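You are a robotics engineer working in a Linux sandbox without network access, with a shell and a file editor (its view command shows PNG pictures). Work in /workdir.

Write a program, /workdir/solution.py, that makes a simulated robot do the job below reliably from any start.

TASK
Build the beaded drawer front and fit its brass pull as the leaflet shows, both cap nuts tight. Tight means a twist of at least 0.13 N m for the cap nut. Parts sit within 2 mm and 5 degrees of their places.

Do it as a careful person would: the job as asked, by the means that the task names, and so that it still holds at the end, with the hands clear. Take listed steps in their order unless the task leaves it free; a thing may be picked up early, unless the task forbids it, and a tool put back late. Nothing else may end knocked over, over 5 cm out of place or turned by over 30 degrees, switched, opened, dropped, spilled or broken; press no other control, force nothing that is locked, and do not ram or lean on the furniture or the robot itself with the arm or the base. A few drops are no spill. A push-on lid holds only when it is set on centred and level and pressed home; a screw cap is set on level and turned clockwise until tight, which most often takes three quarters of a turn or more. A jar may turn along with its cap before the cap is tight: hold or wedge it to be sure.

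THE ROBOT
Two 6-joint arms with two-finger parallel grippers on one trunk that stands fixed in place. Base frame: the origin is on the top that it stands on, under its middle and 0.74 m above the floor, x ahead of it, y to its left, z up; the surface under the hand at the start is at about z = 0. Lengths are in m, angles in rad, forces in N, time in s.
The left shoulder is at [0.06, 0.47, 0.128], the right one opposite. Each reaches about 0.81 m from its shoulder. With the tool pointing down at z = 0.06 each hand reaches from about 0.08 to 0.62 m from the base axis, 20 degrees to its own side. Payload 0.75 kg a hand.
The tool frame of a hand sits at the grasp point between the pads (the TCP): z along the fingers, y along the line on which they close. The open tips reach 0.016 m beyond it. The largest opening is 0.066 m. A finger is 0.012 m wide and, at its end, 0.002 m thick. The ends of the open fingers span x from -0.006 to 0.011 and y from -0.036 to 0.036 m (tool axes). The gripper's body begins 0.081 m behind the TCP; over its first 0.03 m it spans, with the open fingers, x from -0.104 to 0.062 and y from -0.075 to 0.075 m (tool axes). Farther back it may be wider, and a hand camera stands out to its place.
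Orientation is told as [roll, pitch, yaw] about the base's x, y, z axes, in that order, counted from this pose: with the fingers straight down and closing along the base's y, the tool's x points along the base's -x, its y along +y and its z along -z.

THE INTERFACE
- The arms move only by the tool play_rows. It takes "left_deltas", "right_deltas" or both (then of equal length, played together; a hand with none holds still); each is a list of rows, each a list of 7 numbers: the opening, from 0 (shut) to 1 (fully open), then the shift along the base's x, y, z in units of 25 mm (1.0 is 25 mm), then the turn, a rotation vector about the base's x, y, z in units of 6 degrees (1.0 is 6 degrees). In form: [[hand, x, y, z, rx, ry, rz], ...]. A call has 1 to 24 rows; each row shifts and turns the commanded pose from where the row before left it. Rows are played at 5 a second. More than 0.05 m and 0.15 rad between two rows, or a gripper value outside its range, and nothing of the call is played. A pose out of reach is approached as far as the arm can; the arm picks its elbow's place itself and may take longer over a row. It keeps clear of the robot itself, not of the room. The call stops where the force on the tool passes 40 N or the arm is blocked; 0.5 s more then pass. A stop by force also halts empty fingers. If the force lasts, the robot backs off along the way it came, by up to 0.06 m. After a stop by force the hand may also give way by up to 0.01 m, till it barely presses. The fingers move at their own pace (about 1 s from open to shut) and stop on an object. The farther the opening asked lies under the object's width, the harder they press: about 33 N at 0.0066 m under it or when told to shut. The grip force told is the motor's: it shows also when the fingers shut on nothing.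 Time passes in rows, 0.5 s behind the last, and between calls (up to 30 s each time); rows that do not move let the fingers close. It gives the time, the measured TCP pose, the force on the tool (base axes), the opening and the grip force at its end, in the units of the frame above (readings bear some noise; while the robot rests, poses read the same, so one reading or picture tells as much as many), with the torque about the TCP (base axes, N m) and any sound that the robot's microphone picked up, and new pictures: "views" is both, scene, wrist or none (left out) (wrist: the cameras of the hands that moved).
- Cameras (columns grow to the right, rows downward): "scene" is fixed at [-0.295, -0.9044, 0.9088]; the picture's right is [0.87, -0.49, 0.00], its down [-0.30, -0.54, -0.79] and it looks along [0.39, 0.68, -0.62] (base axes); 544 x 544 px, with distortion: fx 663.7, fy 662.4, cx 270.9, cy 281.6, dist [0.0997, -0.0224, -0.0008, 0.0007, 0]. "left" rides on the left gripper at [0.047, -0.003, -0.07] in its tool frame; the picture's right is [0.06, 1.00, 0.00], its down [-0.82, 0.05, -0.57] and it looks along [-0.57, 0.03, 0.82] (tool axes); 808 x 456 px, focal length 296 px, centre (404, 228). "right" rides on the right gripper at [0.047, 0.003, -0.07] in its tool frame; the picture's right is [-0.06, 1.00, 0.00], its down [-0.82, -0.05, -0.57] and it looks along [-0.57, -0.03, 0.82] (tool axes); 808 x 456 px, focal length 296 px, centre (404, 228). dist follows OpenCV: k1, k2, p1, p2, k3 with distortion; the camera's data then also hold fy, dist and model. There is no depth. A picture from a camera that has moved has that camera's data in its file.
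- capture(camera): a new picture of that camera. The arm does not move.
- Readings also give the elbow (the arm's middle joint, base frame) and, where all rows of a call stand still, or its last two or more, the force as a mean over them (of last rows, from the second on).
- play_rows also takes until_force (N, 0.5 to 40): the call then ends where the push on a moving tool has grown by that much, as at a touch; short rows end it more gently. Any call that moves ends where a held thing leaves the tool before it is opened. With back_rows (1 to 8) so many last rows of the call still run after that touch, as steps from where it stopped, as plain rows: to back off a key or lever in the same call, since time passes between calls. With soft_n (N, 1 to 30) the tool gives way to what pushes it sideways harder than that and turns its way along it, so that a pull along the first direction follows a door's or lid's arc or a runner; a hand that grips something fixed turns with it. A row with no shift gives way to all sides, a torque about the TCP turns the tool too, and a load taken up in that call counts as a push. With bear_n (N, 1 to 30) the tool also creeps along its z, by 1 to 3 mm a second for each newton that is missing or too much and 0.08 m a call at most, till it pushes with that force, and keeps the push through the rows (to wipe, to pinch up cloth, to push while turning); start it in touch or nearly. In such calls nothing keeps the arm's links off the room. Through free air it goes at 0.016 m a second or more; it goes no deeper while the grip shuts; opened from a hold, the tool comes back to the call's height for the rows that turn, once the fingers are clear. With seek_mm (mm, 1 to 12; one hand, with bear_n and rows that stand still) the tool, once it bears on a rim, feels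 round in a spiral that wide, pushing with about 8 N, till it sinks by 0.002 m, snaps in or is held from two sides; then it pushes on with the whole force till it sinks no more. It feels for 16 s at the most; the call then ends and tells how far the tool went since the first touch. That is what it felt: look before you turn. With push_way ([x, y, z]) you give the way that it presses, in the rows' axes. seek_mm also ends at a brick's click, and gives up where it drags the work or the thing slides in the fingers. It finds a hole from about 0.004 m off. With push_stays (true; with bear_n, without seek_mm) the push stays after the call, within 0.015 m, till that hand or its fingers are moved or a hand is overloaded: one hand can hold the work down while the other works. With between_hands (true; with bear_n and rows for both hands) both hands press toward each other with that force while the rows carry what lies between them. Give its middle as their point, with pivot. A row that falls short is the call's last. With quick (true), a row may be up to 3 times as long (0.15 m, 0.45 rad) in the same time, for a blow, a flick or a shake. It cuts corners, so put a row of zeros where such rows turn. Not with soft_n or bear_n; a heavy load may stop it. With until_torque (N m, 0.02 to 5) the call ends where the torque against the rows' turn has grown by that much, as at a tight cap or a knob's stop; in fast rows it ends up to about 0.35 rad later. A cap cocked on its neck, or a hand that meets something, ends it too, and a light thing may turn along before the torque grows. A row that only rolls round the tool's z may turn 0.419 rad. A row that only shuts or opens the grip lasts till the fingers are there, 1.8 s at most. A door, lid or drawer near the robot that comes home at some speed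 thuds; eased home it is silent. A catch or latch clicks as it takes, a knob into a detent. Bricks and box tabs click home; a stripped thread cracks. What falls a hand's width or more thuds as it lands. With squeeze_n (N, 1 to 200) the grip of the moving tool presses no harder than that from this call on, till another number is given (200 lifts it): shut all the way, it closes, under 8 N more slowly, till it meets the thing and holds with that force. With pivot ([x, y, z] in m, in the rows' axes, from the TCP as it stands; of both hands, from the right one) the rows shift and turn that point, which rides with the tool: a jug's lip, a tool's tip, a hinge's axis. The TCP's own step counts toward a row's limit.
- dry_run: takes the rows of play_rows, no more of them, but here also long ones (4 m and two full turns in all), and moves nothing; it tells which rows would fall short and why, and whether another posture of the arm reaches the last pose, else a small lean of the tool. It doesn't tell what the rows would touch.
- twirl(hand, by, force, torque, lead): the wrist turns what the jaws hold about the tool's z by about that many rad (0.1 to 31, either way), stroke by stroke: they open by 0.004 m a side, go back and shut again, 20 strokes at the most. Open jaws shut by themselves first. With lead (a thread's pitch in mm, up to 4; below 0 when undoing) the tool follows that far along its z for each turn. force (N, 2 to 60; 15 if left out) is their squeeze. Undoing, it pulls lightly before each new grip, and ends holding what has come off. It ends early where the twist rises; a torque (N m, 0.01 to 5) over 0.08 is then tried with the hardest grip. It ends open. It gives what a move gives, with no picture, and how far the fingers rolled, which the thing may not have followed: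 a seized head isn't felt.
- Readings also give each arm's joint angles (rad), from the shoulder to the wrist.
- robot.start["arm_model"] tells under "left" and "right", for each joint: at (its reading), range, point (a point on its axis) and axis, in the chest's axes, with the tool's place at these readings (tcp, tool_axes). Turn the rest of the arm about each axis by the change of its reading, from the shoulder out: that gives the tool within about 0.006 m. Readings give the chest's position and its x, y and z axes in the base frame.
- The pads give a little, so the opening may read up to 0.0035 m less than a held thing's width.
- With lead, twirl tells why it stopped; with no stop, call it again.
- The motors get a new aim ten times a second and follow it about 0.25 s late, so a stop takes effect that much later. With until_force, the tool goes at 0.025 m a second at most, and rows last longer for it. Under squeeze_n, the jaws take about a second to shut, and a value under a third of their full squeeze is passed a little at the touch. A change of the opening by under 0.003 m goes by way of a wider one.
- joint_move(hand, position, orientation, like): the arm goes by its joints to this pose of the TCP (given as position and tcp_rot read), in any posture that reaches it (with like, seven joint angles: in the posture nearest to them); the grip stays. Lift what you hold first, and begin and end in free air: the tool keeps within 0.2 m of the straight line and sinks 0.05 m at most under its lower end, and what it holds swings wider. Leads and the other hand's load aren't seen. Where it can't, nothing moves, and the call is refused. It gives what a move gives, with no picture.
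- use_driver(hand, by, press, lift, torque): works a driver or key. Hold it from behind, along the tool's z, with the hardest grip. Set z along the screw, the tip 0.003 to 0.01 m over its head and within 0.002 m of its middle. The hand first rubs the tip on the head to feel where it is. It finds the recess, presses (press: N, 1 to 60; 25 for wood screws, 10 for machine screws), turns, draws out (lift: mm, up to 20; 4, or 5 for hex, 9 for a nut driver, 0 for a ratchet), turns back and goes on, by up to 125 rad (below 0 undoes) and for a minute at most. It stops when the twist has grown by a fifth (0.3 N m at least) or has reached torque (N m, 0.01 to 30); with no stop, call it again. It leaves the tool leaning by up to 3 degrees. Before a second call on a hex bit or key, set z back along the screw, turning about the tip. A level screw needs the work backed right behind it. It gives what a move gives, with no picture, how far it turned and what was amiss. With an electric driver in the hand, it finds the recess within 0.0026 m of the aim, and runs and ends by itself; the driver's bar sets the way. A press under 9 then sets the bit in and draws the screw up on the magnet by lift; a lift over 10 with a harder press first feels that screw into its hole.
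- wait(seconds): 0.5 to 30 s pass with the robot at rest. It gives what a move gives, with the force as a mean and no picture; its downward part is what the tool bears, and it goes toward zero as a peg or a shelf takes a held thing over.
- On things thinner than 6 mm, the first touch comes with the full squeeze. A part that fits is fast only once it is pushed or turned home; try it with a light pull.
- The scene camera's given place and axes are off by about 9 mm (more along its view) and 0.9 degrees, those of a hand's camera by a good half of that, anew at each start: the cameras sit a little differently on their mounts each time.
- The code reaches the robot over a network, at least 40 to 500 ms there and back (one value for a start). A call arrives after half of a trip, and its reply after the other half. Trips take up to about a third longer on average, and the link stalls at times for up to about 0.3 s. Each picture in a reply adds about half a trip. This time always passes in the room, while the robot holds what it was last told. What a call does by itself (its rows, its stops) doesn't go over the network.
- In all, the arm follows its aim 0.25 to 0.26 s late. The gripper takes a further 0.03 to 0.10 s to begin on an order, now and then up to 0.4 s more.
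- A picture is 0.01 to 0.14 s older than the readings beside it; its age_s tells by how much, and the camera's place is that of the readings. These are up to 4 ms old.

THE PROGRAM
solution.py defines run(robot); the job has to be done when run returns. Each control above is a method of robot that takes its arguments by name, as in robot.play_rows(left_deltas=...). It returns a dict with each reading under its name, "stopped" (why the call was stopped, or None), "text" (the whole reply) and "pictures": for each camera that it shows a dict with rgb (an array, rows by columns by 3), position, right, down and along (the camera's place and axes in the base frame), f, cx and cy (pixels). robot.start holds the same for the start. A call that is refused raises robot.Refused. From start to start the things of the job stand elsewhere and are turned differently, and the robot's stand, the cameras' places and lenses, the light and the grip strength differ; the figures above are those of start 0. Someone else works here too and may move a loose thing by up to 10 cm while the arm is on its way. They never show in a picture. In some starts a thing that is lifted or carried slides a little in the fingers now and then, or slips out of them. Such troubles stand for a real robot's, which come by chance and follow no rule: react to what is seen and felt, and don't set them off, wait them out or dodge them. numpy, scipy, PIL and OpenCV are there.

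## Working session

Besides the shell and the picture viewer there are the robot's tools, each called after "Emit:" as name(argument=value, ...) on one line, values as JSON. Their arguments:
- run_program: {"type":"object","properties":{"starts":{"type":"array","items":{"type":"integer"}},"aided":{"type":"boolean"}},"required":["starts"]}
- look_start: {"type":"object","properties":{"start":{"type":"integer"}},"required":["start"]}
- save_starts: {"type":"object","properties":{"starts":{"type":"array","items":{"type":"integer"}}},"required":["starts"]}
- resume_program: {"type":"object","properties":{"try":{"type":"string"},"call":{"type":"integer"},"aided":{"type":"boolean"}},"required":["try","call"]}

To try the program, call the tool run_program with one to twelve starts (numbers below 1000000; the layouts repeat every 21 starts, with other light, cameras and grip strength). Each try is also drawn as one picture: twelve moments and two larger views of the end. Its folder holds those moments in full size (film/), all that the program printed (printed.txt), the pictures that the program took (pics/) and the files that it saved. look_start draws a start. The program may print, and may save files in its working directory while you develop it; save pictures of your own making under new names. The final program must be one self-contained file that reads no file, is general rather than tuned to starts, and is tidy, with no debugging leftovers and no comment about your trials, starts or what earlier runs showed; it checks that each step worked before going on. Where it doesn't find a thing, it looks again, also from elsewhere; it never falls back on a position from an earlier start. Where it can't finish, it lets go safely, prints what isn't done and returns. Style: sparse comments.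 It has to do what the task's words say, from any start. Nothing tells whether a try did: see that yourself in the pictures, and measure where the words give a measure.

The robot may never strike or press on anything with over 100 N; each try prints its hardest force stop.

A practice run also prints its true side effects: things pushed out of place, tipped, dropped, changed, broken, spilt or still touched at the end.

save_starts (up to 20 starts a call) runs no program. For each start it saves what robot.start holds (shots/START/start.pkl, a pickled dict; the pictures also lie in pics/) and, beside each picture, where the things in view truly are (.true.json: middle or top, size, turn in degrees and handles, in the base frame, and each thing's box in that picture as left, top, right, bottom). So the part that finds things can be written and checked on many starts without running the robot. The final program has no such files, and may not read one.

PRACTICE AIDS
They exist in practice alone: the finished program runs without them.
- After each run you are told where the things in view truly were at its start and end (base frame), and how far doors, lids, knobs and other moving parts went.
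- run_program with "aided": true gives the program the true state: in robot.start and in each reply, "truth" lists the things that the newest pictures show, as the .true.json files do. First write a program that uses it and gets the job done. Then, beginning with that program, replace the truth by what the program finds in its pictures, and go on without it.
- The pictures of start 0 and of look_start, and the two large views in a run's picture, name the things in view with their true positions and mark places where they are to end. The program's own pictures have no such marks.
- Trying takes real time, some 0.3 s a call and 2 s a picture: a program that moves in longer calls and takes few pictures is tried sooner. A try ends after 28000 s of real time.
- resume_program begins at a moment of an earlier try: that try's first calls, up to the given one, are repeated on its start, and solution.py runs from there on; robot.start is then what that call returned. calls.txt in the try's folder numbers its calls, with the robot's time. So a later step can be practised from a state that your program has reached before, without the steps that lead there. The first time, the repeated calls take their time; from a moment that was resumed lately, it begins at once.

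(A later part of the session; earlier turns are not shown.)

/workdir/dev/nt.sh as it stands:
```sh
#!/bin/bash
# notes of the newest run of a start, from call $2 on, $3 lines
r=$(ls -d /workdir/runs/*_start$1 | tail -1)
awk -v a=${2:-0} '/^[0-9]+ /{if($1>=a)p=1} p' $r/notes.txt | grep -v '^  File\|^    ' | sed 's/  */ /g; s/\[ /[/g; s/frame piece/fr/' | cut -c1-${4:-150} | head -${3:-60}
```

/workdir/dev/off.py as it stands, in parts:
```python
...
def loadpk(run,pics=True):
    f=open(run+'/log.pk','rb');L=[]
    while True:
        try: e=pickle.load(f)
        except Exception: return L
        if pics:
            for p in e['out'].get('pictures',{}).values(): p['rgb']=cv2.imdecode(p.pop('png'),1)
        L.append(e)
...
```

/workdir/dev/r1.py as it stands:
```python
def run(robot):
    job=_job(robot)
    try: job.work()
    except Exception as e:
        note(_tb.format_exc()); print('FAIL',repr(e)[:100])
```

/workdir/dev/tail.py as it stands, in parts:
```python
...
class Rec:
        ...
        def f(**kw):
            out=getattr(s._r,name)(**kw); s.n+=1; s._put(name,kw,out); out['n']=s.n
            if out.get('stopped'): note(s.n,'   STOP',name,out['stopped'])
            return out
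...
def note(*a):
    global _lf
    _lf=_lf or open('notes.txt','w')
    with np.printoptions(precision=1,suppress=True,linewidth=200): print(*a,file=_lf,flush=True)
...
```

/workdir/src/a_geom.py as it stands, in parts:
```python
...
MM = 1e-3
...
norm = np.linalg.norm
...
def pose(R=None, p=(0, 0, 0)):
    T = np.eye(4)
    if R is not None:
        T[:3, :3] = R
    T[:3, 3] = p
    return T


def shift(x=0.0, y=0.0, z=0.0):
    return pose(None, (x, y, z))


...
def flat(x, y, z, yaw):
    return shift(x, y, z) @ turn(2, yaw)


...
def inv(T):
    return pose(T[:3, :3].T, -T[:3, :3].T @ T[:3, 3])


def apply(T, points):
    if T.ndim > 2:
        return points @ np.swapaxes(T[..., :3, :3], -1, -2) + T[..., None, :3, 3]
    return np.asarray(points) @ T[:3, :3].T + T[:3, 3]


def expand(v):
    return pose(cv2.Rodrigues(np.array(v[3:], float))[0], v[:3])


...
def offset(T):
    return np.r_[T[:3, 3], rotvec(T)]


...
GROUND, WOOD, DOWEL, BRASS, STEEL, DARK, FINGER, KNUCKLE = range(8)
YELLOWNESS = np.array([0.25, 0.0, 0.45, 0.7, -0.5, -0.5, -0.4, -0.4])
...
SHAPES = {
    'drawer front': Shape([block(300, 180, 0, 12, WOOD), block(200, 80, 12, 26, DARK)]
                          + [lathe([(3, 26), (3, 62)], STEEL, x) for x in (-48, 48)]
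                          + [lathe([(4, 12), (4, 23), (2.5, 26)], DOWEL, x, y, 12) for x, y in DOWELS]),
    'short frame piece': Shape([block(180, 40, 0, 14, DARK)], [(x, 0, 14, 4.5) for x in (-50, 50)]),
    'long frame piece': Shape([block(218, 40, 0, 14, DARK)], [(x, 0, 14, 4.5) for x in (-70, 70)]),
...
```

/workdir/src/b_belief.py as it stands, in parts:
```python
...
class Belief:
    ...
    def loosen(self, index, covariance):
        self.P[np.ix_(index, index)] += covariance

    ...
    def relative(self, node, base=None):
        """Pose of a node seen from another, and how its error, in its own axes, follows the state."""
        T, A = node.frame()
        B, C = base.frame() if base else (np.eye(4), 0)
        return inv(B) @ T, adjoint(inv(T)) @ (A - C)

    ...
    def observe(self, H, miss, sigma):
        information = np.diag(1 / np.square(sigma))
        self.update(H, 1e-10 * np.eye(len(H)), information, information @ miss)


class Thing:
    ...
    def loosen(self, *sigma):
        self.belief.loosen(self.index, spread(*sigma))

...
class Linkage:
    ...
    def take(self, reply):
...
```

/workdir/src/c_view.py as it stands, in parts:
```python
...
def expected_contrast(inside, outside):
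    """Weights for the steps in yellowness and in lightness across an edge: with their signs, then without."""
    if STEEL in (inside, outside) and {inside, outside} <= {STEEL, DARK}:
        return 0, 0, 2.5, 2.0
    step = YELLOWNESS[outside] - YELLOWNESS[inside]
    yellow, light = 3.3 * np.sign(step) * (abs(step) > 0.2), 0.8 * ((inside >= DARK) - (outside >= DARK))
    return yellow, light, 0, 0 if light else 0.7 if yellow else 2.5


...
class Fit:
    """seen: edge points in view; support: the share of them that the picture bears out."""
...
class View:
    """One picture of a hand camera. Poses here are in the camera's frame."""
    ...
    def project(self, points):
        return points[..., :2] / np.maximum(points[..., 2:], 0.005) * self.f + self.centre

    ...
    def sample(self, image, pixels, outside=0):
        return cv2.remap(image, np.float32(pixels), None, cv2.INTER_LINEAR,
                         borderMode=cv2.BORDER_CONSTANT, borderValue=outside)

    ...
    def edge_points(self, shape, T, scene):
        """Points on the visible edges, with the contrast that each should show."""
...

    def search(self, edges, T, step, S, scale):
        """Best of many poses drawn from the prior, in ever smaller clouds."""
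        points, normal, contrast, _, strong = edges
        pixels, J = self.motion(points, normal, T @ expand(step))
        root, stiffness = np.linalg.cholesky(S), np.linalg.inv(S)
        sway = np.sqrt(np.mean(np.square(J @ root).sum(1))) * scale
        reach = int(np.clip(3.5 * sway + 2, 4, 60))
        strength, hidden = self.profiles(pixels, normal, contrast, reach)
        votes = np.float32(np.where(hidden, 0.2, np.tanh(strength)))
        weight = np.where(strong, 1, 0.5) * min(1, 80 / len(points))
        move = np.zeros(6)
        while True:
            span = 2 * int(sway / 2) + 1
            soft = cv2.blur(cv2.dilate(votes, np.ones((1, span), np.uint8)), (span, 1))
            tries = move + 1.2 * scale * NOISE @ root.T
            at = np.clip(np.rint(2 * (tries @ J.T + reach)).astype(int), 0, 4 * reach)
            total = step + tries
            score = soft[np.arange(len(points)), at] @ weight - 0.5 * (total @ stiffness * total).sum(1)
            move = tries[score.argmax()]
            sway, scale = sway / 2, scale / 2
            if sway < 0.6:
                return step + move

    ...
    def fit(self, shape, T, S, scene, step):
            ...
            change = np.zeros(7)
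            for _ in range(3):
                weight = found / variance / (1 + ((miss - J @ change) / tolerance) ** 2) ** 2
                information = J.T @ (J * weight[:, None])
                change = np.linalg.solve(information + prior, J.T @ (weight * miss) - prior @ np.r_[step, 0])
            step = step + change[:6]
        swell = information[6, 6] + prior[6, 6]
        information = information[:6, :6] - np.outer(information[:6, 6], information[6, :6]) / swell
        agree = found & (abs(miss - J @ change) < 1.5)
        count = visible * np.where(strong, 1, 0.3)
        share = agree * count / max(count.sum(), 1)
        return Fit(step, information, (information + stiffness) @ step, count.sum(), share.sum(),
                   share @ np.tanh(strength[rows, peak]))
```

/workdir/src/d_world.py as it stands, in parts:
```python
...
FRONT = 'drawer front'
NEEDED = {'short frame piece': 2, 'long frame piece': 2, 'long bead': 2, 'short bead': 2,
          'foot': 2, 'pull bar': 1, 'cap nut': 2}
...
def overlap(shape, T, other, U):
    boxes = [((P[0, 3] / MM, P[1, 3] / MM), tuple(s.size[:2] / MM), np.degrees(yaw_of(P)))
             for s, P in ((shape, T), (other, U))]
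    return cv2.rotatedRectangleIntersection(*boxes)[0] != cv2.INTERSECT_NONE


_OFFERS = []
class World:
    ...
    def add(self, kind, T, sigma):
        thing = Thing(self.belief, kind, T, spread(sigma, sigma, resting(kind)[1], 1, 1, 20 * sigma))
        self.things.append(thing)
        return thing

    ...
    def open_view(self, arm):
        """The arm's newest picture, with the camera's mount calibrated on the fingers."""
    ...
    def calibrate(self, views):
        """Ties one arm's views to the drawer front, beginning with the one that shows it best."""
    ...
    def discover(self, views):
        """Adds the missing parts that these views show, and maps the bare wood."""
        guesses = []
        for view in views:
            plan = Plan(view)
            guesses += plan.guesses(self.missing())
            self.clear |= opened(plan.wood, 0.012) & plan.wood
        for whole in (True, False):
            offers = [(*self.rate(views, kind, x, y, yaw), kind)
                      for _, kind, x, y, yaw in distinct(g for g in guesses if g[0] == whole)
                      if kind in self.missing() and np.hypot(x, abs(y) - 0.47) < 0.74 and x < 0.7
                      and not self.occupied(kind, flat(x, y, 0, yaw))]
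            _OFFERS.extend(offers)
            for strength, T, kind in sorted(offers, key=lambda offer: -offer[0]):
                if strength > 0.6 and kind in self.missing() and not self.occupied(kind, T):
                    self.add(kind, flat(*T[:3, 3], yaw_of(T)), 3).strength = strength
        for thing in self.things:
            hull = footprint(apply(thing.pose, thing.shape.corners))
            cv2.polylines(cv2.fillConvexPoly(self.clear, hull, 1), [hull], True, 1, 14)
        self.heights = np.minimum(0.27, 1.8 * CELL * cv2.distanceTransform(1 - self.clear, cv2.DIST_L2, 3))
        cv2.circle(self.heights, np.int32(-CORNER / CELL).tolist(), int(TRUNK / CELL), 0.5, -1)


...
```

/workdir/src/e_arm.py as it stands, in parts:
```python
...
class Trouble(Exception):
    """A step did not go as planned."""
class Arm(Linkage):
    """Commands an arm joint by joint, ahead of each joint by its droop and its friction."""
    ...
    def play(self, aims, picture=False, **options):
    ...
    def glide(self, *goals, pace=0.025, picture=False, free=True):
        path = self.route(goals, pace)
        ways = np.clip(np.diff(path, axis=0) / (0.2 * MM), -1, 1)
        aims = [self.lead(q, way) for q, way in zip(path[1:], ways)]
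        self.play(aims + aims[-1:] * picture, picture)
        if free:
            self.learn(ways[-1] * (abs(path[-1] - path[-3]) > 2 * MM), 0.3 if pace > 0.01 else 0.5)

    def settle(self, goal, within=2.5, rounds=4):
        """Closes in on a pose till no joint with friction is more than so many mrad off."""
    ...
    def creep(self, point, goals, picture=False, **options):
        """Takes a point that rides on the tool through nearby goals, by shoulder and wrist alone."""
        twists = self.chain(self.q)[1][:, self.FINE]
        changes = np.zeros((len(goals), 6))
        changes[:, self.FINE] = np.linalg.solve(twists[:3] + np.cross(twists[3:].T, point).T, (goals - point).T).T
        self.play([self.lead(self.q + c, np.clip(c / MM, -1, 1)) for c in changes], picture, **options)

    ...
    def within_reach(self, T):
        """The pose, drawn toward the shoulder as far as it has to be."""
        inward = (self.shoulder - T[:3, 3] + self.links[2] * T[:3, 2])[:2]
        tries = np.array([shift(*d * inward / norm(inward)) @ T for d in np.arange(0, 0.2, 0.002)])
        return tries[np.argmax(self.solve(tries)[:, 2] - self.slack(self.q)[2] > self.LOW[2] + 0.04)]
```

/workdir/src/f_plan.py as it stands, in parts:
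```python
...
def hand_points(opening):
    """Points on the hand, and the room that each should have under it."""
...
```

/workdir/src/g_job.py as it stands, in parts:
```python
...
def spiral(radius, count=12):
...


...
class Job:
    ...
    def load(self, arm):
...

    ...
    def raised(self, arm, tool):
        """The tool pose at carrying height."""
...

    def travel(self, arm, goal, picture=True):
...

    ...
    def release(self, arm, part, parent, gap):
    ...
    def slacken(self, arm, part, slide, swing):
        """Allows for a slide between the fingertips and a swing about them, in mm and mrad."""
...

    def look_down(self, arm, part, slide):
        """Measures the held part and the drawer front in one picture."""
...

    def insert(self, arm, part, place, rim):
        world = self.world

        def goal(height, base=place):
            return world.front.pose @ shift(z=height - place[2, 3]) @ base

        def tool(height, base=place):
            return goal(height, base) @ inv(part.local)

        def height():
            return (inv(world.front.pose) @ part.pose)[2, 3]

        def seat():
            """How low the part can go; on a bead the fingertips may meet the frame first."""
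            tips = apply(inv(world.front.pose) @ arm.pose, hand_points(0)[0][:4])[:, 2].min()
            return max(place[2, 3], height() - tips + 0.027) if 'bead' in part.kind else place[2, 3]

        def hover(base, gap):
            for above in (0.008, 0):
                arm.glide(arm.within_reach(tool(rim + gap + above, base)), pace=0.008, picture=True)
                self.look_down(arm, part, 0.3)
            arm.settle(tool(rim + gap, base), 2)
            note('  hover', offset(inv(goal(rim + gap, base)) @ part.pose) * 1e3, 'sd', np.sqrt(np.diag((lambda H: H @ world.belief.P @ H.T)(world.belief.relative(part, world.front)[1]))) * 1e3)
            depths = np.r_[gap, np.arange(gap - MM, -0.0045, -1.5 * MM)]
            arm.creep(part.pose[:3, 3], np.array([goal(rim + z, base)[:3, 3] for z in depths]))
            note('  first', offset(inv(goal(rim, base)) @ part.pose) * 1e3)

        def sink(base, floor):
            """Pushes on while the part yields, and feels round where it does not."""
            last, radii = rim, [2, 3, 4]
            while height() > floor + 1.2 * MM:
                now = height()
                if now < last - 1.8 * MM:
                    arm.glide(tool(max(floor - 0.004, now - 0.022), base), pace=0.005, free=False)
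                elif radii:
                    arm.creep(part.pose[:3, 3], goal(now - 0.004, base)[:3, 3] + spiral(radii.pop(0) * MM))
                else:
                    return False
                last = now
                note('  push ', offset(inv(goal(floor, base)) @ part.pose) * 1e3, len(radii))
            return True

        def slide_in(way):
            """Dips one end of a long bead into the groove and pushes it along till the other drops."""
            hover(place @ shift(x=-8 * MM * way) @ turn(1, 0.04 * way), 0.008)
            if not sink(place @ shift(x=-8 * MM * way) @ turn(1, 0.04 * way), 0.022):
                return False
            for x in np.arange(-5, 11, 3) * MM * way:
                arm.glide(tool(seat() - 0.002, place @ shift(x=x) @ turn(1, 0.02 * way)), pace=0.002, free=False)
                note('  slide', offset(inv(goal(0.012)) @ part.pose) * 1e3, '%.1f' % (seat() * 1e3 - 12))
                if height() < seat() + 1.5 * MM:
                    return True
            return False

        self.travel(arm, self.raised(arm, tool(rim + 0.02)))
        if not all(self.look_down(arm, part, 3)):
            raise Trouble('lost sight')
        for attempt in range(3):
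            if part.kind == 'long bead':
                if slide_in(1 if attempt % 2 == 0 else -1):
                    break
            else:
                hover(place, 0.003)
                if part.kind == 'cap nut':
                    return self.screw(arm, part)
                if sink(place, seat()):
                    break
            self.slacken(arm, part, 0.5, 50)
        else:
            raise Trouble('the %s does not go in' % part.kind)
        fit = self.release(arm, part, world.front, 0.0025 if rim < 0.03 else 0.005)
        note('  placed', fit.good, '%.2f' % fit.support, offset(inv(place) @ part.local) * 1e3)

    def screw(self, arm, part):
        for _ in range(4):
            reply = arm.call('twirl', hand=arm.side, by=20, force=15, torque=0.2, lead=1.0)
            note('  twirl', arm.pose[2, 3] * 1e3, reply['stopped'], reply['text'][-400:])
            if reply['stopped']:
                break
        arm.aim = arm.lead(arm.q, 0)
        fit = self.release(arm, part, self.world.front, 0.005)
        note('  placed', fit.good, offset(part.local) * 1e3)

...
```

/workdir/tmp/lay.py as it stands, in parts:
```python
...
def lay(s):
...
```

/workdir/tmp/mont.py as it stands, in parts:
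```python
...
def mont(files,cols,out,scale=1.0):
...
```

Emit:
resume_program(try="010_start17", call=116)

```text
start 17: the program ran to its end; ended at 500 s after 74 calls; force stops 0; side effects: none; picture: runs/013_start17/film.png
truly, at the start (base frame, m): drawer front middle [0.28, 0.095, 0.031], turned -90.0 degrees; short frame piece middle [0.05, 0.25, 0.007], turned 146.0 degrees; long frame piece middle [0.349, 0.398, 0.013], turned -90.0 degrees; long bead middle [0.418, -0.205, 0.017], turned -90.0 degrees; short bead middle [0.338, -0.145, 0.017], turned -90.0 degrees; pull foot middle [0.079, -0.176, 0.01], turned 120.0 degrees; short frame piece middle [0.279, 0.398, 0.013], turned -90.0 degrees; long frame piece middle [0.419, 0.398, 0.013], turned -90.0 degrees; long bead middle [0.378, -0.205, 0.017], turned -90.0 degrees; short bead middle [0.338, -0.265, 0.017], turned -90.0 degrees; pull foot middle [0.519, -0.203, 0.01], turned -110.0 degrees; pull bar middle [0.28, -0.205, 0.017], turned -90.0 degrees; cap nut middle [0.212, -0.233, 0.013], turned -90.0 degrees; cap nut middle [0.212, -0.293, 0.013], turned -90.0 degrees; bead board middle [0.31, -0.205, 0.007], turned -90.0 degrees; drawer front leaflet middle [0.586, 0.05, 0.133], turned -88.0 degrees
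truly, at the end (base frame, m): drawer front middle [0.282, 0.102, 0.031], turned -91.0 degrees; short frame piece middle [0.283, 0.232, 0.019], turned 179.0 degrees; long frame piece middle [0.212, 0.102, 0.019], turned -91.0 degrees; long bead middle [0.418, -0.205, 0.017], turned -90.0 degrees; short bead middle [0.338, -0.145, 0.017], turned -90.0 degrees; pull foot middle [0.079, -0.176, 0.01], turned 120.0 degrees; short frame piece middle [0.28, -0.028, 0.019], turned 179.0 degrees; long frame piece middle [0.352, 0.101, 0.019], turned -91.0 degrees; long bead middle [0.237, 0.101, 0.023], turned 90.0 degrees; short bead middle [0.338, -0.265, 0.017], turned -90.0 degrees; pull foot middle [0.519, -0.203, 0.01], turned -110.0 degrees; pull bar middle [0.28, -0.205, 0.017], turned -90.0 degrees; cap nut middle [0.212, -0.233, 0.013], turned -90.0 degrees; cap nut middle [0.212, -0.293, 0.013], turned -90.0 degrees; frame board middle [0.314, 0.398, 0.005], turned -90.0 degrees; fingertip towel middle [0.23, 0.66, 0.023]
FAIL Trouble('the long bead is out of reach')
```

```bash
cd /workdir && dev/nt.sh 17 0 130 420
```

```text
116 t 299 cpu 0 -----
116 pick long bead right cost 0.6 [378.6 -202.2 6.5] tilt 10 x 0
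 grasp [-0.3 0. 1.9 1.1 -3.9 0.1]
123 put True [234.8 96.8 12.1] w 7.9
 look 0.78 0.99 [0.3 -0. 0.1 1.8 -5.3 -3. ]
 hover [-1.2 -0.7 -0.8 -0.6 6.5 0.2] sd [3.5 0.2 1.4 15.7 13.6 4.1]
 first [1.1 -0.4 1.8 3. -0.3 -1.9]
 push [-1. -0.3 3.2 2.2 9.7 -0.8] 2
 push [-0.2 -0.2 -1. -1.1 -0.6 -1.4] 2
 slide [-5.8 -0.5 7.6 -2.8 18.2 -1. ] 4.7
 slide [-0.8 -0.6 8.1 -7.8 7.8 -1.9] 4.7
 slide [1.3 -0.4 8. -4.1 11. 1.3] 4.7
 slide [3.3 -0.9 9.3 -2.2 13.1 0.2] 4.7
 slide [5.3 -1.2 9.3 -2.2 14.2 -1.4] 4.7
 slide [8.6 -2. 8.9 -2. 16.3 -7.6] 4.7
 hover [-0.2 1.8 -0.2 3.7 -0.3 1.8] sd [3.5 0.3 1.4 15.7 12.7 4. ]
 first [-0.9 -0.1 -1.9 -4.1 10.2 1.3]
 push [-1.7 -0.8 -4.2 -1.1 5.5 -5.1] 3
 slide [5.7 -0.3 5.4 -1.1 -20.6 -1.2] 5.2
 placed True 1.00 [2. 0.2 3.2 -3.7 28.9 -6.8]
151 t 378 cpu 2 -----
 found long bead [697.5 -317.1 5.7] 0.64
178 pick long bead left cost inf [697.5 -317.1 5.7] tilt 0 x 0
178 TROUBLE the long bead is out of reach
182 t 490 cpu 16 -----
182 pick long bead left cost inf [697.5 -317.1 5.7] tilt 0 x 0
182 TROUBLE the long bead is out of reach
186 t 495 cpu 16 -----
186 pick long bead left cost inf [697.5 -317.1 5.7] tilt 0 x 0
186 TROUBLE the long bead is out of reach
190 t 500 cpu 17 -----
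190 pick long bead left cost inf [697.5 -317.1 5.7] tilt 0 x 0
190 TROUBLE the long bead is out of reach
Traceback (most recent call last):
<run_path>.Trouble: the long bead is out of reach
```

```bash
cd /workdir && python - <<'E'
s=open('src/g_job.py').read()
a=s.index('    def insert('); b=s.index('    def screw(')
s=s[:a]+'''    def insert(self, arm, part, place, rim):
        world = self.world

        def goal(height):
            return world.front.pose @ shift(z=height - place[2, 3]) @ place

        def tool(height):
            return goal(height) @ inv(part.local)

        def height():
            return (inv(world.front.pose) @ part.pose)[2, 3]

        def seat():
            """How low the part can go; on a bead the fingertips may meet the frame first."""
            tips = apply(inv(world.front.pose) @ arm.pose, hand_points(0)[0][:4])[:, 2].min()
            return max(place[2, 3], height() - tips + 0.027) if 'bead' in part.kind else place[2, 3]

        def touch_down():
            for above in (0.011, 0.004):
                arm.glide(arm.within_reach(tool(rim + above)), pace=0.008, picture=True)
                self.look_down(arm, part, 0.3)
            arm.settle(tool(rim + 0.003), 2)
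            note('  hover', offset(inv(goal(rim + 0.003)) @ part.pose) * 1e3, 'sd', np.sqrt(np.diag((lambda H: H @ world.belief.P @ H.T)(world.belief.relative(part, world.front)[1]))) * 1e3)
            arm.creep(part.pose[:3, 3], np.array([goal(rim + z * MM)[:3, 3] for z in (3, 2, 0.5, -1, -2.5, -4)]))
            note('  first', offset(inv(goal(rim)) @ part.pose) * 1e3)

        def sink():
            """Pushes on while the part yields, and feels round where it does not."""
            last, radii = rim, [2, 3, 4]
            while height() > seat() + 1.5 * MM:
                now = height()
                if now < last - 1.8 * MM:
                    arm.glide(tool(max(seat() - 0.004, now - 0.022)), pace=0.005, free=False)
                elif radii and not (part.kind == 'long bead' and now < rim - 0.004 and len(radii) < 3):
                    arm.creep(part.pose[:3, 3], goal(now - 0.004)[:3, 3] + spiral(radii.pop(0) * MM))
                else:
                    return False
                last = now
                note('  push ', offset(inv(goal(seat())) @ part.pose) * 1e3, len(radii))
            return True

        self.travel(arm, self.raised(arm, tool(rim + 0.02)))
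        if not all(self.look_down(arm, part, 3)):
            raise Trouble('lost sight')
        for attempt in range(4):
            touch_down()
            if part.kind == 'cap nut':
                return self.screw(arm, part)
            if sink():
                break
            if part.kind == 'long bead' and height() < rim - 0.004:
                self.measure_askew(arm, part, (place[2, 3], rim))
            self.slacken(arm, part, 0.3, 20)
            arm.glide(arm.within_reach(shift(z=rim + 0.012 - height()) @ arm.pose), pace=0.006)
        else:
            raise Trouble('the %s does not go in' % part.kind)
        fit = self.release(arm, part, world.front, 0.0025 if rim < 0.03 else 0.005)
        note('  placed', fit.good, '%.2f' % fit.support, offset(inv(place) @ part.local) * 1e3)

    def measure_askew(self, arm, part, levels):
        """A bead with one end in the groove and one on the frame shows how far along it is held."""
        belief = self.world.belief
        part.loosen(6, 0, 0, 0, 0, 0)
        self.slacken(arm, part, 0.5, 60)
        self.world.front.loosen(1, 1, 0, 0, 0, 5)
        arm.play([arm.aim], True)
        self.look_down(arm, part, 0.1)
        T, H = belief.relative(part, self.world.front)
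        ends = np.array([-0.5, 0.5]) * part.shape.size[0] * np.sign(T[2, 0])
        note('  askew', T[:3, 3] * 1e3, '%.0f' % (T[2, 0] * 1e3))
        belief.observe(H[2] - ends[:, None] * H[4], levels - T[2, 3] - ends * T[2, 0], [0.4 * MM] * 2)
        T, H = belief.relative(part, self.world.front)
        note('  askew', T[:3, 3] * 1e3, '%.0f' % (T[2, 0] * 1e3))

'''+s[b:]
open('src/g_job.py','w').write(s)
E
cat > tmp/t6.py <<'E'
import sys,os
exec(open('/workdir/dev/off.py').read())
NM={'pull foot':'foot'}
class R: pass
def setup(run):
    """calibrated survey views of a run (cached poses)"""
    L=loadpk(run,False); cache=run+'/cal.pk'; E=[e for e in L[1:] if e['out'].get('pictures')][:20]
    for e in [L[0]]+E:
        for p in e['out']['pictures'].values(): p['rgb']=cv2.imdecode(p['png'],1)
    if not os.path.exists(cache):
        W=World(); r=R(); r.start=L[0]['out']; arms={h:Arm(W.belief,h,r) for h in('left','right')}; V=[]
        for h,a in arms.items():
            a.reply=r.start; W.open_view(a); own=[]
            for e in E:
                if h in e['out']['pictures']: a.take(e['out']);a.reply=e['out']; own.append(W.open_view(a))
            assert W.calibrate(own); V+=own
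        pickle.dump((W.front.pose,[(v.pose,v.hidden,v.buried) for v in V]),open(cache,'wb'))
    F,C=pickle.load(open(cache,'rb')); W=World(); W.front=W.add(FRONT,F,1); V=[]
    for e,c in zip(E,C):
        p=list(e['out']['pictures'].values())[0]; v=View(p); v.pose,v.hidden,v.buried=c; v.rgb=p['rgb']; V.append(v)
    tr=[(NM.get(x['name'],x['name']),np.array(x['centre']),np.radians(x['yaw'])) for x in lay(int(run.split('start')[1])%21) if NM.get(x['name'],x['name']) in NEEDED]
    return W,V,tr
AB={'short frame piece':'SF','long frame piece':'LF','long bead':'LB','short bead':'SB','foot':'ft','pull bar':'bar','cap nut':'nut'}
def match(tr,kind,T):
    c=apply(T,(0,0,SHAPES[kind].size[2]/2)); d=[norm(t[1]-c) if t[0]==kind else 9 for t in tr]; m=int(np.argmin(d)); return (m if d[m]<.022 else None),d[m]
def test(run):
    W,V,tr=setup(run); _OFFERS.clear(); t=time.time(); W.discover(V); t=time.time()-t
    best={}; false=[]
    for s,T,k in _OFFERS:
        m,d=match(tr,k,T)
        if m is not None: best[m]=max(best.get(m,0),s)
        elif all(norm(x[1][:2]-T[:2,3])>.03 for x in tr): false.append((s,AB[k],int(T[0,3]*1e3),int(T[1,3]*1e3)))
    got=[match(tr,th.kind,th.pose) for th in W.things[1:]]
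    wrong=['%s(%.0f,%.0f)%.2f'%(AB[th.kind],*th.pose[:2,3]*1e3,th.strength) for th,g in zip(W.things[1:],got) if g[0] is None]
    miss=['%s(%.0f,%.0f)%.2f'%(AB[x[0]],*x[1][:2]*1e3,best.get(j,0)) for j,x in enumerate(tr) if j not in [g[0] for g in got]]
    low=sorted((s,AB[tr[m][0]]) for m,s in best.items())[:3]
    print(run.split('start')[1],'%.0fs n%d'%(t,len(_OFFERS)),'err%.0f'%(1e3*max(g[1] for g in got if g[0] is not None)),'low',*['%s%.2f'%(k,s) for s,k in low],'| false',*['%s%.2f(%d,%d)'%(k,s,x,y) for s,k,x,y in sorted(false)[::-1][:2]],'| WRONG'*bool(wrong),*wrong,'| MISS'*bool(miss),*miss,flush=True)
    return W,V,tr
if __name__=='__main__':
    runs=sorted(glob.glob('runs/007*')+glob.glob('runs/*_surv*')) if len(sys.argv)<2 else [r for a in sys.argv[1:] for r in glob.glob('runs/007_start'+a)+glob.glob('runs/*_surv_start'+a)]
    import multiprocessing as mp
    def job(r): test(r)
    with mp.Pool(2) as p: p.map(job,runs,1)
E
export OMP_NUM_THREADS=1; time python tmp/t6.py
```

```text
1 13s n333 err22 low ft0.59 SB0.62 LB0.66 | false SF0.74(477,298) LF0.71(270,281) | WRONG SF(94,234)0.94 LF(410,277)0.90 LF(480,282)0.86 ft(239,-452)0.72 | MISS nut(243,-450)0.68 LF(391,263)0.00 LF(461,266)0.00 ft(448,-192)0.59 SF(73,225)0.00
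12 25s n556 err9 low LB0.53 LB0.59 SB0.62 | false SB0.57(488,-536) nut0.56(340,-151)  | MISS LB(428,-205)0.53 LB(468,-205)0.59
14 19s n435 err15 low LB0.53 LB0.56 bar0.67 | false SF0.80(426,378) SB0.66(418,-132) | WRONG LB(695,-379)0.64 LB(322,-78)0.61 | MISS LB(378,-205)0.56 LB(418,-205)0.53
15 19s n411 err6 low ft0.67 LB0.70 SB0.70 | false SB0.66(464,-100) SB0.65(461,-117)  
17 13s n316 err7 low LB0.60 SB0.69 LB0.70 | false SB0.69(421,-132) SF0.63(416,430)  
18 16s n374 err8 low LB0.59 LB0.61 SB0.64 | false nut0.70(324,-102) SB0.66(461,-88) | WRONG SB(461,-89)0.66 | MISS LB(468,-155)0.59 SB(388,-215)0.64
19 14s n310 err18 low SB0.66 LB0.67 SF0.71 | false SF0.66(462,288) ft0.61(326,-297)  
20 15s n353 err6 low LB0.55 LB0.67 SB0.67 | false SF0.63(469,277) ft0.61(330,-305)  | MISS LB(428,-355)0.55
4 13s n333 err9 low SB0.63 LB0.66 LB0.67 | false SB0.66(444,-240) SF0.61(470,246)  
8 12s n278 err9 low LB0.66 LB0.70 SB0.71 | false SB0.66(366,213) SB0.65(461,-188)  
real	2m3.483s
user	3m49.118s
sys	0m2.314s
```

```bash
cd /workdir && cat > tmp/t7.py <<'E'
__name__='x'; exec(open('/workdir/tmp/t6.py').read())
import multiprocessing as mp
def dump(run):
    W,V,tr=setup(run); out=[]; cur=[]
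    bf=View.best_fit
    def bf2(self,shape,T,S,scene,tries,starts=()):
        f=bf(self,shape,T,S,scene,tries,starts)
        if f.seen>10:
            U=T@expand(f.step); p,n,c,l,st=self.edge_points(shape,U,scene); px=self.project(apply(U,p))
            t=np.arange(-8,6.1,1.); g=px[:,None]+n[:,None]*t[:,None]
            if len(p):
                ok=st&(self.sample(self.hidden,g[:,5:12],1)==0).all(1)
                cur.append((f.seen,f.strength,f.support,np.float16(self.sample(self.features,g)[ok]),norm(U[:3,3])))
        return f
    View.best_fit=bf2; rt=World.rate
    def rate(self,views,kind,*a):
        cur.clear(); s,T=rt(self,views,kind,*a); m,d=match(tr,kind,T)
        near=min(norm(x[1][:2]-T[:2,3]) for x in tr)
        onpart=any(overlap(SHAPES[kind],T,SHAPES[x[0]],flat(*x[1],x[2])) for x in tr)
        out.append((run[-2:],kind,m if d<.014 else None,onpart,T[:2,3],s,list(cur))); return s,T
    World.rate=rate; W.discover(V); View.best_fit=bf; World.rate=rt; return out
with mp.Pool(2) as p: D=sum(p.map(dump,[r for r in sorted(glob.glob('runs/007*')) if not r.endswith('t1')],1),[])
pickle.dump(D,open('tmp/cands.pk','wb'))
E
cat > tmp/t8.py <<'E'
import pickle,numpy as np
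D=pickle.load(open('tmp/cands.pk','rb'))
# samples: index 8 is the edge, <8 inside
def wide(F,k,sc,hl=0,off=0):
    F=np.float32(F); out=F[:,10:13].mean(1); ins=F[:,8-k:8]-out[:,None]
    return np.tanh(np.maximum(((ins[...,0]+hl*np.maximum(ins[...,1],0)).max(1)-off)*sc,0))
def wide2(F,k,sc,hl=0,off=0):
    F=np.float32(F); out=F[:,10:15,0].max(1); ins=F[:,8-k:8,0].max(1)-out
    return np.tanh(np.maximum((ins-off)*sc,0))
V={'old':None,'w5':lambda F:wide(F,5,5),'w8':lambda F:wide(F,8,5),'w8o':lambda F:wide(F,8,8,0,.06),'w8h':lambda F:wide(F,8,5,.3),'m8':lambda F:wide2(F,8,8)}
for grp in (['long bead'],['short bead'],['pull bar'],['foot','cap nut']):
  for nm,fn in V.items():
   for mul in (0,1) if fn else (0,):
    best={};false=[]
    for run,kind,m,onpart,xy,s,fits in D:
        if kind not in grp: continue
        fits=[f for f in fits if len(f[3])>3]
        if not fits: continue
        if fn: s=np.average([fn(f[3]).mean()*(f[2] if mul else 1) for f in fits],weights=[f[0] for f in fits])
        if m is not None: best[run,m]=max(best.get((run,m),0),s)
        elif not onpart: false.append(s)
    print(grp[0][:7],nm,mul,len(best),np.sort(list(best.values()))[[0,1,2,len(best)//2]].round(2),np.sort(false)[::-1][:4].round(2))
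E
export OMP_NUM_THREADS=1; python tmp/t7.py && python tmp/t8.py
```

```text
Traceback (most recent call last):
  File "/workdir/tmp/t7.py", line 22, in <module>
    with mp.Pool(2) as p: D=sum(p.map(dump,[r for r in sorted(glob.glob('runs/007*')) if not r.endswith('t1')],1),[])
                                ~~~~~^^^^^^^^^^^^^^^^^^^^^^^^^^^^^^^^^^^^^^^^^^^^^^^^^^^^^^^^^^^^^^^^^^^^^^^^^^^^
_pickle.PicklingError: Can't pickle <function dump at 0x7f4efdb97740>: import of module 'x' failed
```

```bash
cd /workdir && sed -i "s/^if __name__=='__main__':/if sys.argv[0].endswith('t6.py'):/" tmp/t6.py && sed -i "s/^__name__='x'; //" tmp/t7.py && export OMP_NUM_THREADS=1; python tmp/t7.py 2>&1 | tail -3 && python tmp/t8.py
```

```text
long be old 0 17 [0.53 0.53 0.55 0.66] [0.64 0.61 0.57 0.57]
long be w5 0 17 [0.6  0.7  0.75 0.83] [0.87 0.87 0.84 0.81]
long be w5 1 17 [0.43 0.45 0.56 0.68] [0.72 0.69 0.67 0.66]
long be w8 0 17 [0.74 0.78 0.87 0.93] [0.94 0.91 0.9  0.9 ]
long be w8 1 17 [0.51 0.58 0.63 0.79] [0.77 0.72 0.7  0.68]
long be w8o 0 17 [0.73 0.8  0.9  0.95] [0.96 0.93 0.92 0.91]
long be w8o 1 17 [0.51 0.6  0.64 0.8 ] [0.79 0.73 0.72 0.72]
long be w8h 0 17 [0.77 0.82 0.89 0.96] [0.94 0.92 0.9  0.9 ]
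long be w8h 1 17 [0.53 0.59 0.65 0.8 ] [0.77 0.73 0.72 0.69]
long be m8 0 17 [0.62 0.81 0.85 0.96] [0.95 0.93 0.92 0.92]
long be m8 1 17 [0.46 0.57 0.65 0.79] [0.73 0.73 0.73 0.65]
short b old 0 18 [0.62 0.63 0.64 0.7 ] [0.66 0.64 0.6  0.58]
short b w5 0 18 [0.77 0.83 0.86 0.89] [0.9  0.89 0.85 0.82]
short b w5 1 18 [0.63 0.69 0.71 0.78] [0.74 0.74 0.66 0.59]
short b w8 0 18 [0.79 0.88 0.89 0.93] [0.93 0.91 0.9  0.85]
short b w8 1 18 [0.65 0.75 0.76 0.82] [0.76 0.76 0.68 0.68]
short b w8o 0 18 [0.8  0.9  0.91 0.95] [0.94 0.91 0.91 0.86]
short b w8o 1 18 [0.66 0.76 0.77 0.84] [0.77 0.76 0.7  0.69]
short b w8h 0 18 [0.8  0.92 0.94 0.96] [0.94 0.91 0.91 0.9 ]
short b w8h 1 18 [0.66 0.76 0.79 0.84] [0.76 0.76 0.74 0.72]
short b m8 0 18 [0.82 0.92 0.92 0.96] [0.92 0.88 0.88 0.86]
short b m8 1 18 [0.68 0.77 0.79 0.85] [0.72 0.71 0.7  0.69]
pull ba old 0 9 [0.67 0.75 0.77 0.79] [0.6  0.44 0.43 0.42]
pull ba w5 0 9 [0.8  0.85 0.89 0.93] [0.88 0.86 0.84 0.83]
pull ba w5 1 9 [0.67 0.77 0.78 0.8 ] [0.61 0.58 0.54 0.46]
pull ba w8 0 9 [0.8  0.86 0.9  0.94] [0.91 0.88 0.88 0.85]
pull ba w8 1 9 [0.67 0.78 0.78 0.81] [0.63 0.59 0.54 0.49]
pull ba w8o 0 9 [0.79 0.86 0.9  0.94] [0.92 0.89 0.89 0.87]
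pull ba w8o 1 9 [0.67 0.78 0.78 0.82] [0.64 0.6  0.54 0.49]
pull ba w8h 0 9 [0.81 0.88 0.93 0.97] [0.91 0.88 0.88 0.87]
pull ba w8h 1 9 [0.67 0.78 0.78 0.85] [0.63 0.6  0.56 0.49]
pull ba m8 0 9 [0.82 0.86 0.9  0.95] [0.91 0.9  0.9  0.85]
pull ba m8 1 9 [0.68 0.78 0.78 0.82] [0.6  0.55 0.55 0.5 ]
foot old 0 36 [0.67 0.67 0.71 0.86] [0.52 0.47 0.45 0.44]
foot w5 0 36 [0.73 0.76 0.8  0.96] [0.89 0.82 0.82 0.81]
foot w5 1 36 [0.58 0.63 0.67 0.89] [0.6  0.55 0.46 0.45]
foot w8 0 36 [0.77 0.8  0.82 0.98] [0.96 0.96 0.92 0.88]
foot w8 1 36 [0.6  0.66 0.69 0.91] [0.65 0.55 0.49 0.48]
foot w8o 0 36 [0.78 0.81 0.81 0.99] [0.99 0.98 0.94 0.9 ]
foot w8o 1 36 [0.6  0.66 0.67 0.91] [0.66 0.55 0.5  0.48]
foot w8h 0 36 [0.8  0.81 0.92 0.98] [0.97 0.96 0.93 0.89]
foot w8h 1 36 [0.61 0.66 0.79 0.91] [0.65 0.56 0.5  0.48]
foot m8 0 36 [0.78 0.78 0.82 0.99] [0.98 0.98 0.93 0.91]
foot m8 1 36 [0.6  0.65 0.67 0.91] [0.66 0.56 0.51 0.48]
```

```bash
cd /workdir && cat >> tmp/t8.py <<'E'
E
cat > tmp/t9.py <<'E'
exec(open('/workdir/tmp/t6.py').read())
D=pickle.load(open('tmp/cands.pk','rb'))
exec(open('tmp/t8.py').read().split('V={')[0])
r=[]
for run,kind,m,onpart,xy,s,fits in D:
    fits=[f for f in fits if len(f[3])>3]
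    if 'bead' in kind and fits and m is None and not onpart: r.append((np.average([wide(f[3],8,5).mean()*f[2] for f in fits],weights=[f[0] for f in fits]),run,AB[kind],(xy*1e3).round(),len(fits),int(sum(f[0] for f in fits))))
for x in sorted(r,key=lambda x:-x[0])[:9]: print('%.2f'%x[0],*x[1:])
ims=[]
for S in (14,12,18):
    W,V,tr=setup('runs/007_start%d'%S); v=V[19]; w=V[15]
    for v in (V[10],V[15]):
        n=lambda A,k: cv2.cvtColor(np.uint8(np.clip((A-np.median(A[:200]))*k+128,0,255)),8)[:240,100:700]
        ims+=[v.rgb[:240,100:700,::-1],n(v.yellow,150),n(v.yellow-1.5*v.red,200)]
mont(ims,3,'tmp/a.png',.75)
E
python tmp/t9.py
```

```text
0.77 12 LB [ 485. -443.] 2 418
0.76 12 SB [ 488. -536.] 2 138
0.76 12 SB [ 577. -529.] 2 197
0.72 12 LB [ 608. -373.] 2 407
0.70 14 LB [ 695. -379.] 2 352
0.68 18 SB [ 457. -148.] 4 452
0.68 14 LB [ 447. -438.] 1 217
0.68 14 LB [ 445. -466.] 2 326
0.68 12 SB [ 208. -548.] 1 83
```

View /workdir/tmp/a.png

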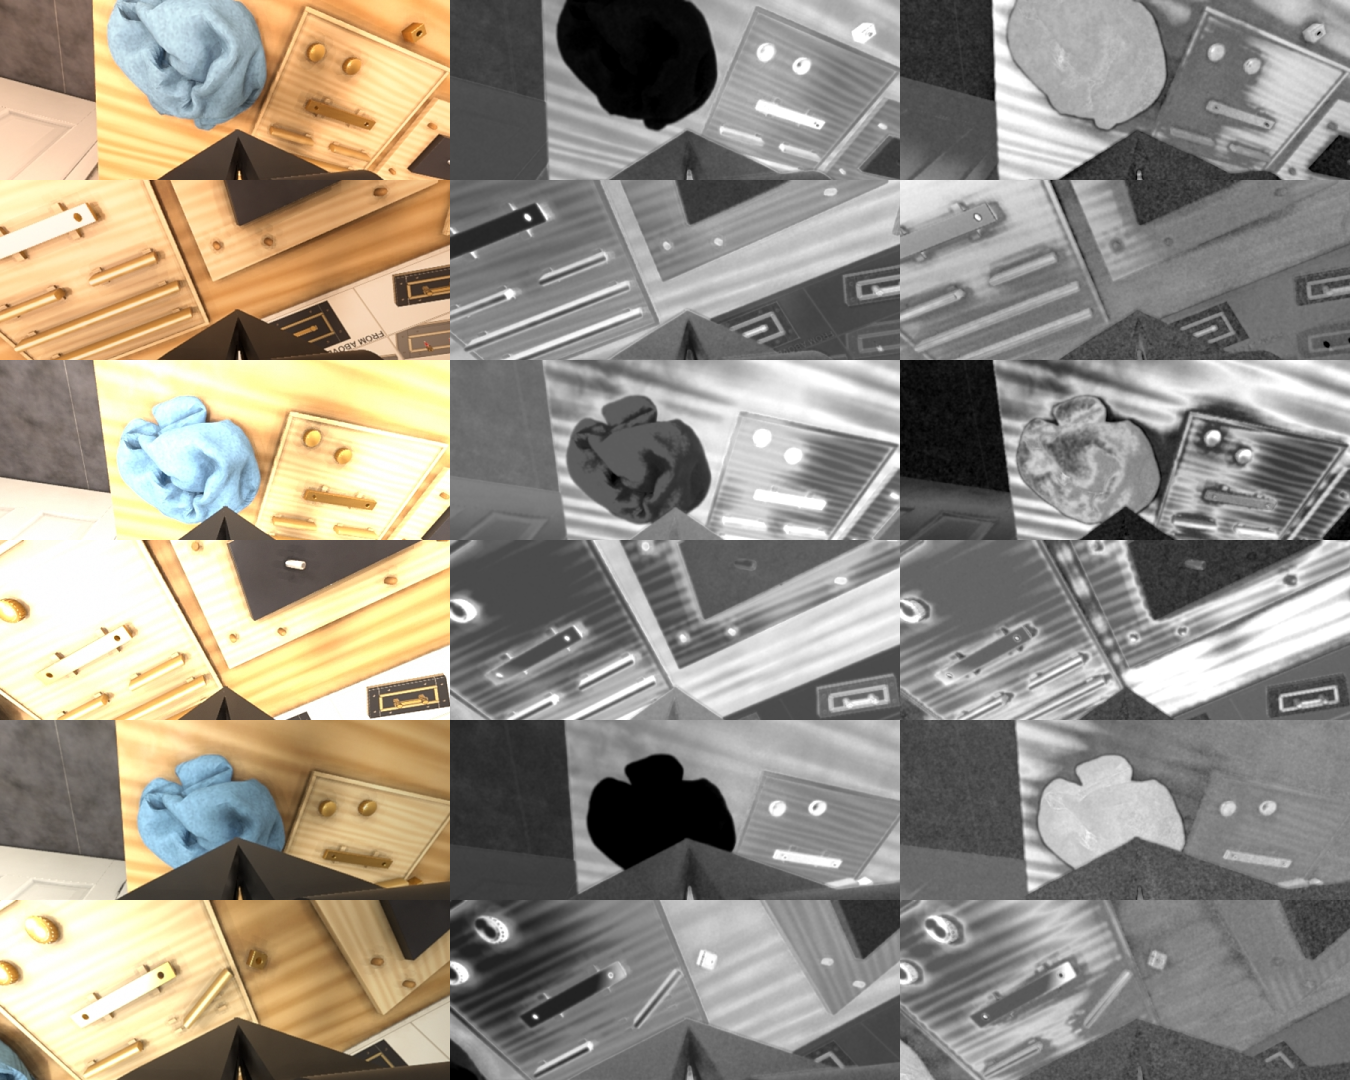

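```bash
cd /workdir && cat > tmp/t8.py <<'E'
import pickle,numpy as np
D=pickle.load(open('tmp/cands.pk','rb'))
def wide(F,k,sc,hl=0,off=0):
    F=np.float32(F); out=F[:,10:13].mean(1); ins=F[:,8-k:8]-out[:,None]
    return np.tanh(np.maximum(((ins[...,0]+hl*np.maximum(ins[...,1],0)).max(1)-off)*sc,0))
def sharp(F,wy,wl,rel=0):
    F=np.float32(F); o=[]
    for c in (7,8):
        a=F[:,c+2]-F[:,c-1]; b=F[:,c+5]-F[:,c-4]; s=1.5*(a-b/3)
        o.append(abs(s[:,0])*wy+abs(s[:,1])*wl)
    return np.tanh(np.max(o,0))
def rough(F,wy,wl):
    F=np.float32(F); s=abs(F[:,4:]-2*F[:,2:-2]+F[:,:-4])[:,2:9]
    return np.tanh((s[...,0]*wy+s[...,1]*wl).max(1))
V={'s2/3':lambda F:sharp(F,2,3),'s0/5':lambda F:sharp(F,0,5),'s2/3w':lambda F:sharp(F,2,3)*wide(F,8,5,.3),'s1/5w':lambda F:sharp(F,1,5)*wide(F,8,5,.3),'r1/4w':lambda F:rough(F,1,4)*wide(F,8,5,.3),'r0/5w':lambda F:rough(F,0,5)*wide(F,8,5,.3),'r2/2w':lambda F:rough(F,2,2)*wide(F,8,5,.3)}
for nm,fn in V.items():
  o=[]
  for grp in (['long bead'],['short bead'],['pull bar'],['foot','cap nut']):
    best={};false=[]
    for run,kind,m,onpart,xy,s,fits in D:
        if kind not in grp: continue
        fits=[f for f in fits if len(f[3])>3]
        if not fits: continue
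        s=np.average([fn(f[3]).mean()*(f[2] if kind in('foot','cap nut','pull bar') else 1) for f in fits],weights=[f[0] for f in fits])
        if m is not None: best[run,m]=max(best.get((run,m),0),s)
        elif not onpart: false.append(s)
    o+=[np.sort(list(best.values()))[[0,1,len(best)//2]].round(2),np.sort(false)[::-1][:3].round(2),'|']
  print(nm,*o)
E
python tmp/t8.py
```

```text
s2/3 [0.83 0.84 0.92] [0.87 0.84 0.82] | [0.86 0.88 0.92] [0.87 0.86 0.84] | [0.65 0.71 0.82] [0.55 0.51 0.48] | [0.63 0.69 0.87] [0.43 0.4  0.37] |
s0/5 [0.86 0.86 0.93] [0.89 0.86 0.84] | [0.82 0.87 0.94] [0.9  0.9  0.86] | [0.61 0.62 0.79] [0.57 0.51 0.48] | [0.61 0.68 0.86] [0.44 0.41 0.39] |
s2/3w [0.68 0.72 0.88] [0.67 0.65 0.63] | [0.66 0.84 0.88] [0.79 0.76 0.71] | [0.62 0.67 0.8 ] [0.5  0.38 0.32] | [0.57 0.58 0.85] [0.35 0.3  0.29] |
s1/5w [0.71 0.75 0.92] [0.69 0.67 0.67] | [0.7  0.86 0.91] [0.82 0.78 0.73] | [0.62 0.66 0.81] [0.52 0.4  0.34] | [0.57 0.59 0.86] [0.37 0.32 0.3 ] |
r1/4w [0.7  0.78 0.92] [0.69 0.67 0.64] | [0.71 0.86 0.92] [0.81 0.77 0.73] | [0.6  0.64 0.79] [0.53 0.39 0.33] | [0.58 0.59 0.86] [0.34 0.32 0.3 ] |
r0/5w [0.71 0.79 0.93] [0.7  0.68 0.65] | [0.72 0.86 0.93] [0.82 0.77 0.75] | [0.61 0.63 0.8 ] [0.53 0.4  0.33] | [0.58 0.59 0.86] [0.34 0.32 0.31] |
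r2/2w [0.64 0.71 0.85] [0.66 0.63 0.61] | [0.65 0.79 0.85] [0.74 0.72 0.65] | [0.56 0.62 0.73] [0.5  0.36 0.3 ] | [0.55 0.57 0.81] [0.32 0.29 0.29] |
```

```bash
cd /workdir && python - <<'E'
s=open('src/c_view.py').read()
s=s.replace('''    step = YELLOWNESS[outside] - YELLOWNESS[inside]
    yellow, light''','''    if inside == BRASS and outside < BRASS:
        return -1.0, 0, 2.3, 1.0
    step = YELLOWNESS[outside] - YELLOWNESS[inside]
    yellow, light''')
s=s.replace('''        agree = found & (abs(miss - J @ change) < 1.5)
        count = visible * np.where(strong, 1, 0.3)
        share = agree * count / max(count.sum(), 1)
        return Fit(step, information, (information + stiffness) @ step, count.sum(), share.sum(),
                   share @ np.tanh(strength[rows, peak]))
''','''        crisp, golden = self.looks(pixels + normal * (J @ change)[:, None], normal)
        agree = found & (abs(miss - J @ change) < 1.5) & ((crisp > 0.45) | ~strong)
        count = visible * np.where(strong, 1, 0.3)
        share = count / max(count.sum(), 1)
        merit = agree * np.tanh(strength[rows, peak])
        if shape.solids[0].stuff == BRASS:
            merit = np.where(strong, crisp * golden * (0.6 + 0.4 * agree), merit)
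        return Fit(step, information, (information + stiffness) @ step, count.sum(), share @ agree, share @ merit)
''')
s=s.replace('''    def search(self''','''    def looks(self, pixels, normal):
        """How sharp each edge is, unlike grain or shade, and how much yellower its inner side is."""
        across = self.sample(self.features, pixels[:, None] + normal[:, None] * np.arange(-8, 6)[:, None])
        bend = abs(across[:, 6:] - 2 * across[:, 4:-2] + across[:, 2:-4]) @ (1, 4)
        inner = across[:, :8] - across[:, 10:13].mean(1, keepdims=True)
        gain = (inner[..., 0] + 0.3 * np.maximum(inner[..., 1], 0)).max(1)
        return np.tanh(bend[:, 1:].max(1)), np.tanh(5 * np.maximum(gain, 0))

    def search(self''')
open('src/c_view.py','w').write(s)
s=open('src/d_world.py').read()
s=s.replace("sorted(offers, key=lambda offer: -offer[0])","sorted(offers, key=lambda offer: (0.5 - offer[0]) * max(SHAPES[offer[2]].size[0], 0.02))")
open('src/d_world.py','w').write(s)
E
export OMP_NUM_THREADS=1; python tmp/t6.py
```

```text
1 13s n332 err22 low ft0.64 ft0.76 SB0.77 | false nut0.79(420,-277) SB0.77(411,-341) | WRONG LF(410,277)0.90 SF(94,234)0.94 LF(480,282)0.86 | MISS LF(391,263)0.00 LF(461,266)0.00 SF(73,225)0.00
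12 17s n403 err9 low bar0.69 ft0.73 SB0.74 | false SB0.66(429,-153) nut0.54(330,-149)  
14 14s n311 err15 low bar0.64 LB0.76 LB0.76 | false SF0.80(426,378) SB0.69(417,-154) | WRONG bar(298,-76)0.68 nut(156,-176)0.87 ft(210,-297)0.76 | MISS nut(212,-293)0.78 bar(280,-205)0.64 ft(151,-176)0.85
15 17s n411 err6 low ft0.77 LF0.86 SF0.87 | false SB0.82(462,-114) SB0.81(464,-99)  
17 13s n316 err9 low bar0.76 SB0.81 LB0.83 | false SB0.82(421,-131) nut0.65(381,-102)  
18 12s n289 err18 low SB0.77 bar0.77 LB0.78 | false nut0.81(324,-101) SB0.78(418,-225)  
19 13s n310 err18 low SF0.71 nut0.86 LF0.88 | false nut0.71(469,-250) nut0.70(427,-252)  
20 11s n272 err7 low nut0.72 ft0.84 SB0.85 | false nut0.74(431,-258) nut0.73(330,-305) | WRONG nut(619,-337)0.87 ft(262,-447)0.78 | MISS nut(262,-443)0.72 ft(622,-333)0.84
4 13s n333 err9 low SB0.85 LF0.85 LF0.88 | false SB0.83(443,-241) SB0.77(404,-263)  
8 11s n278 err8 low LF0.84 bar0.85 ft0.86 | false SB0.80(461,-187) SB0.70(352,213)  
```

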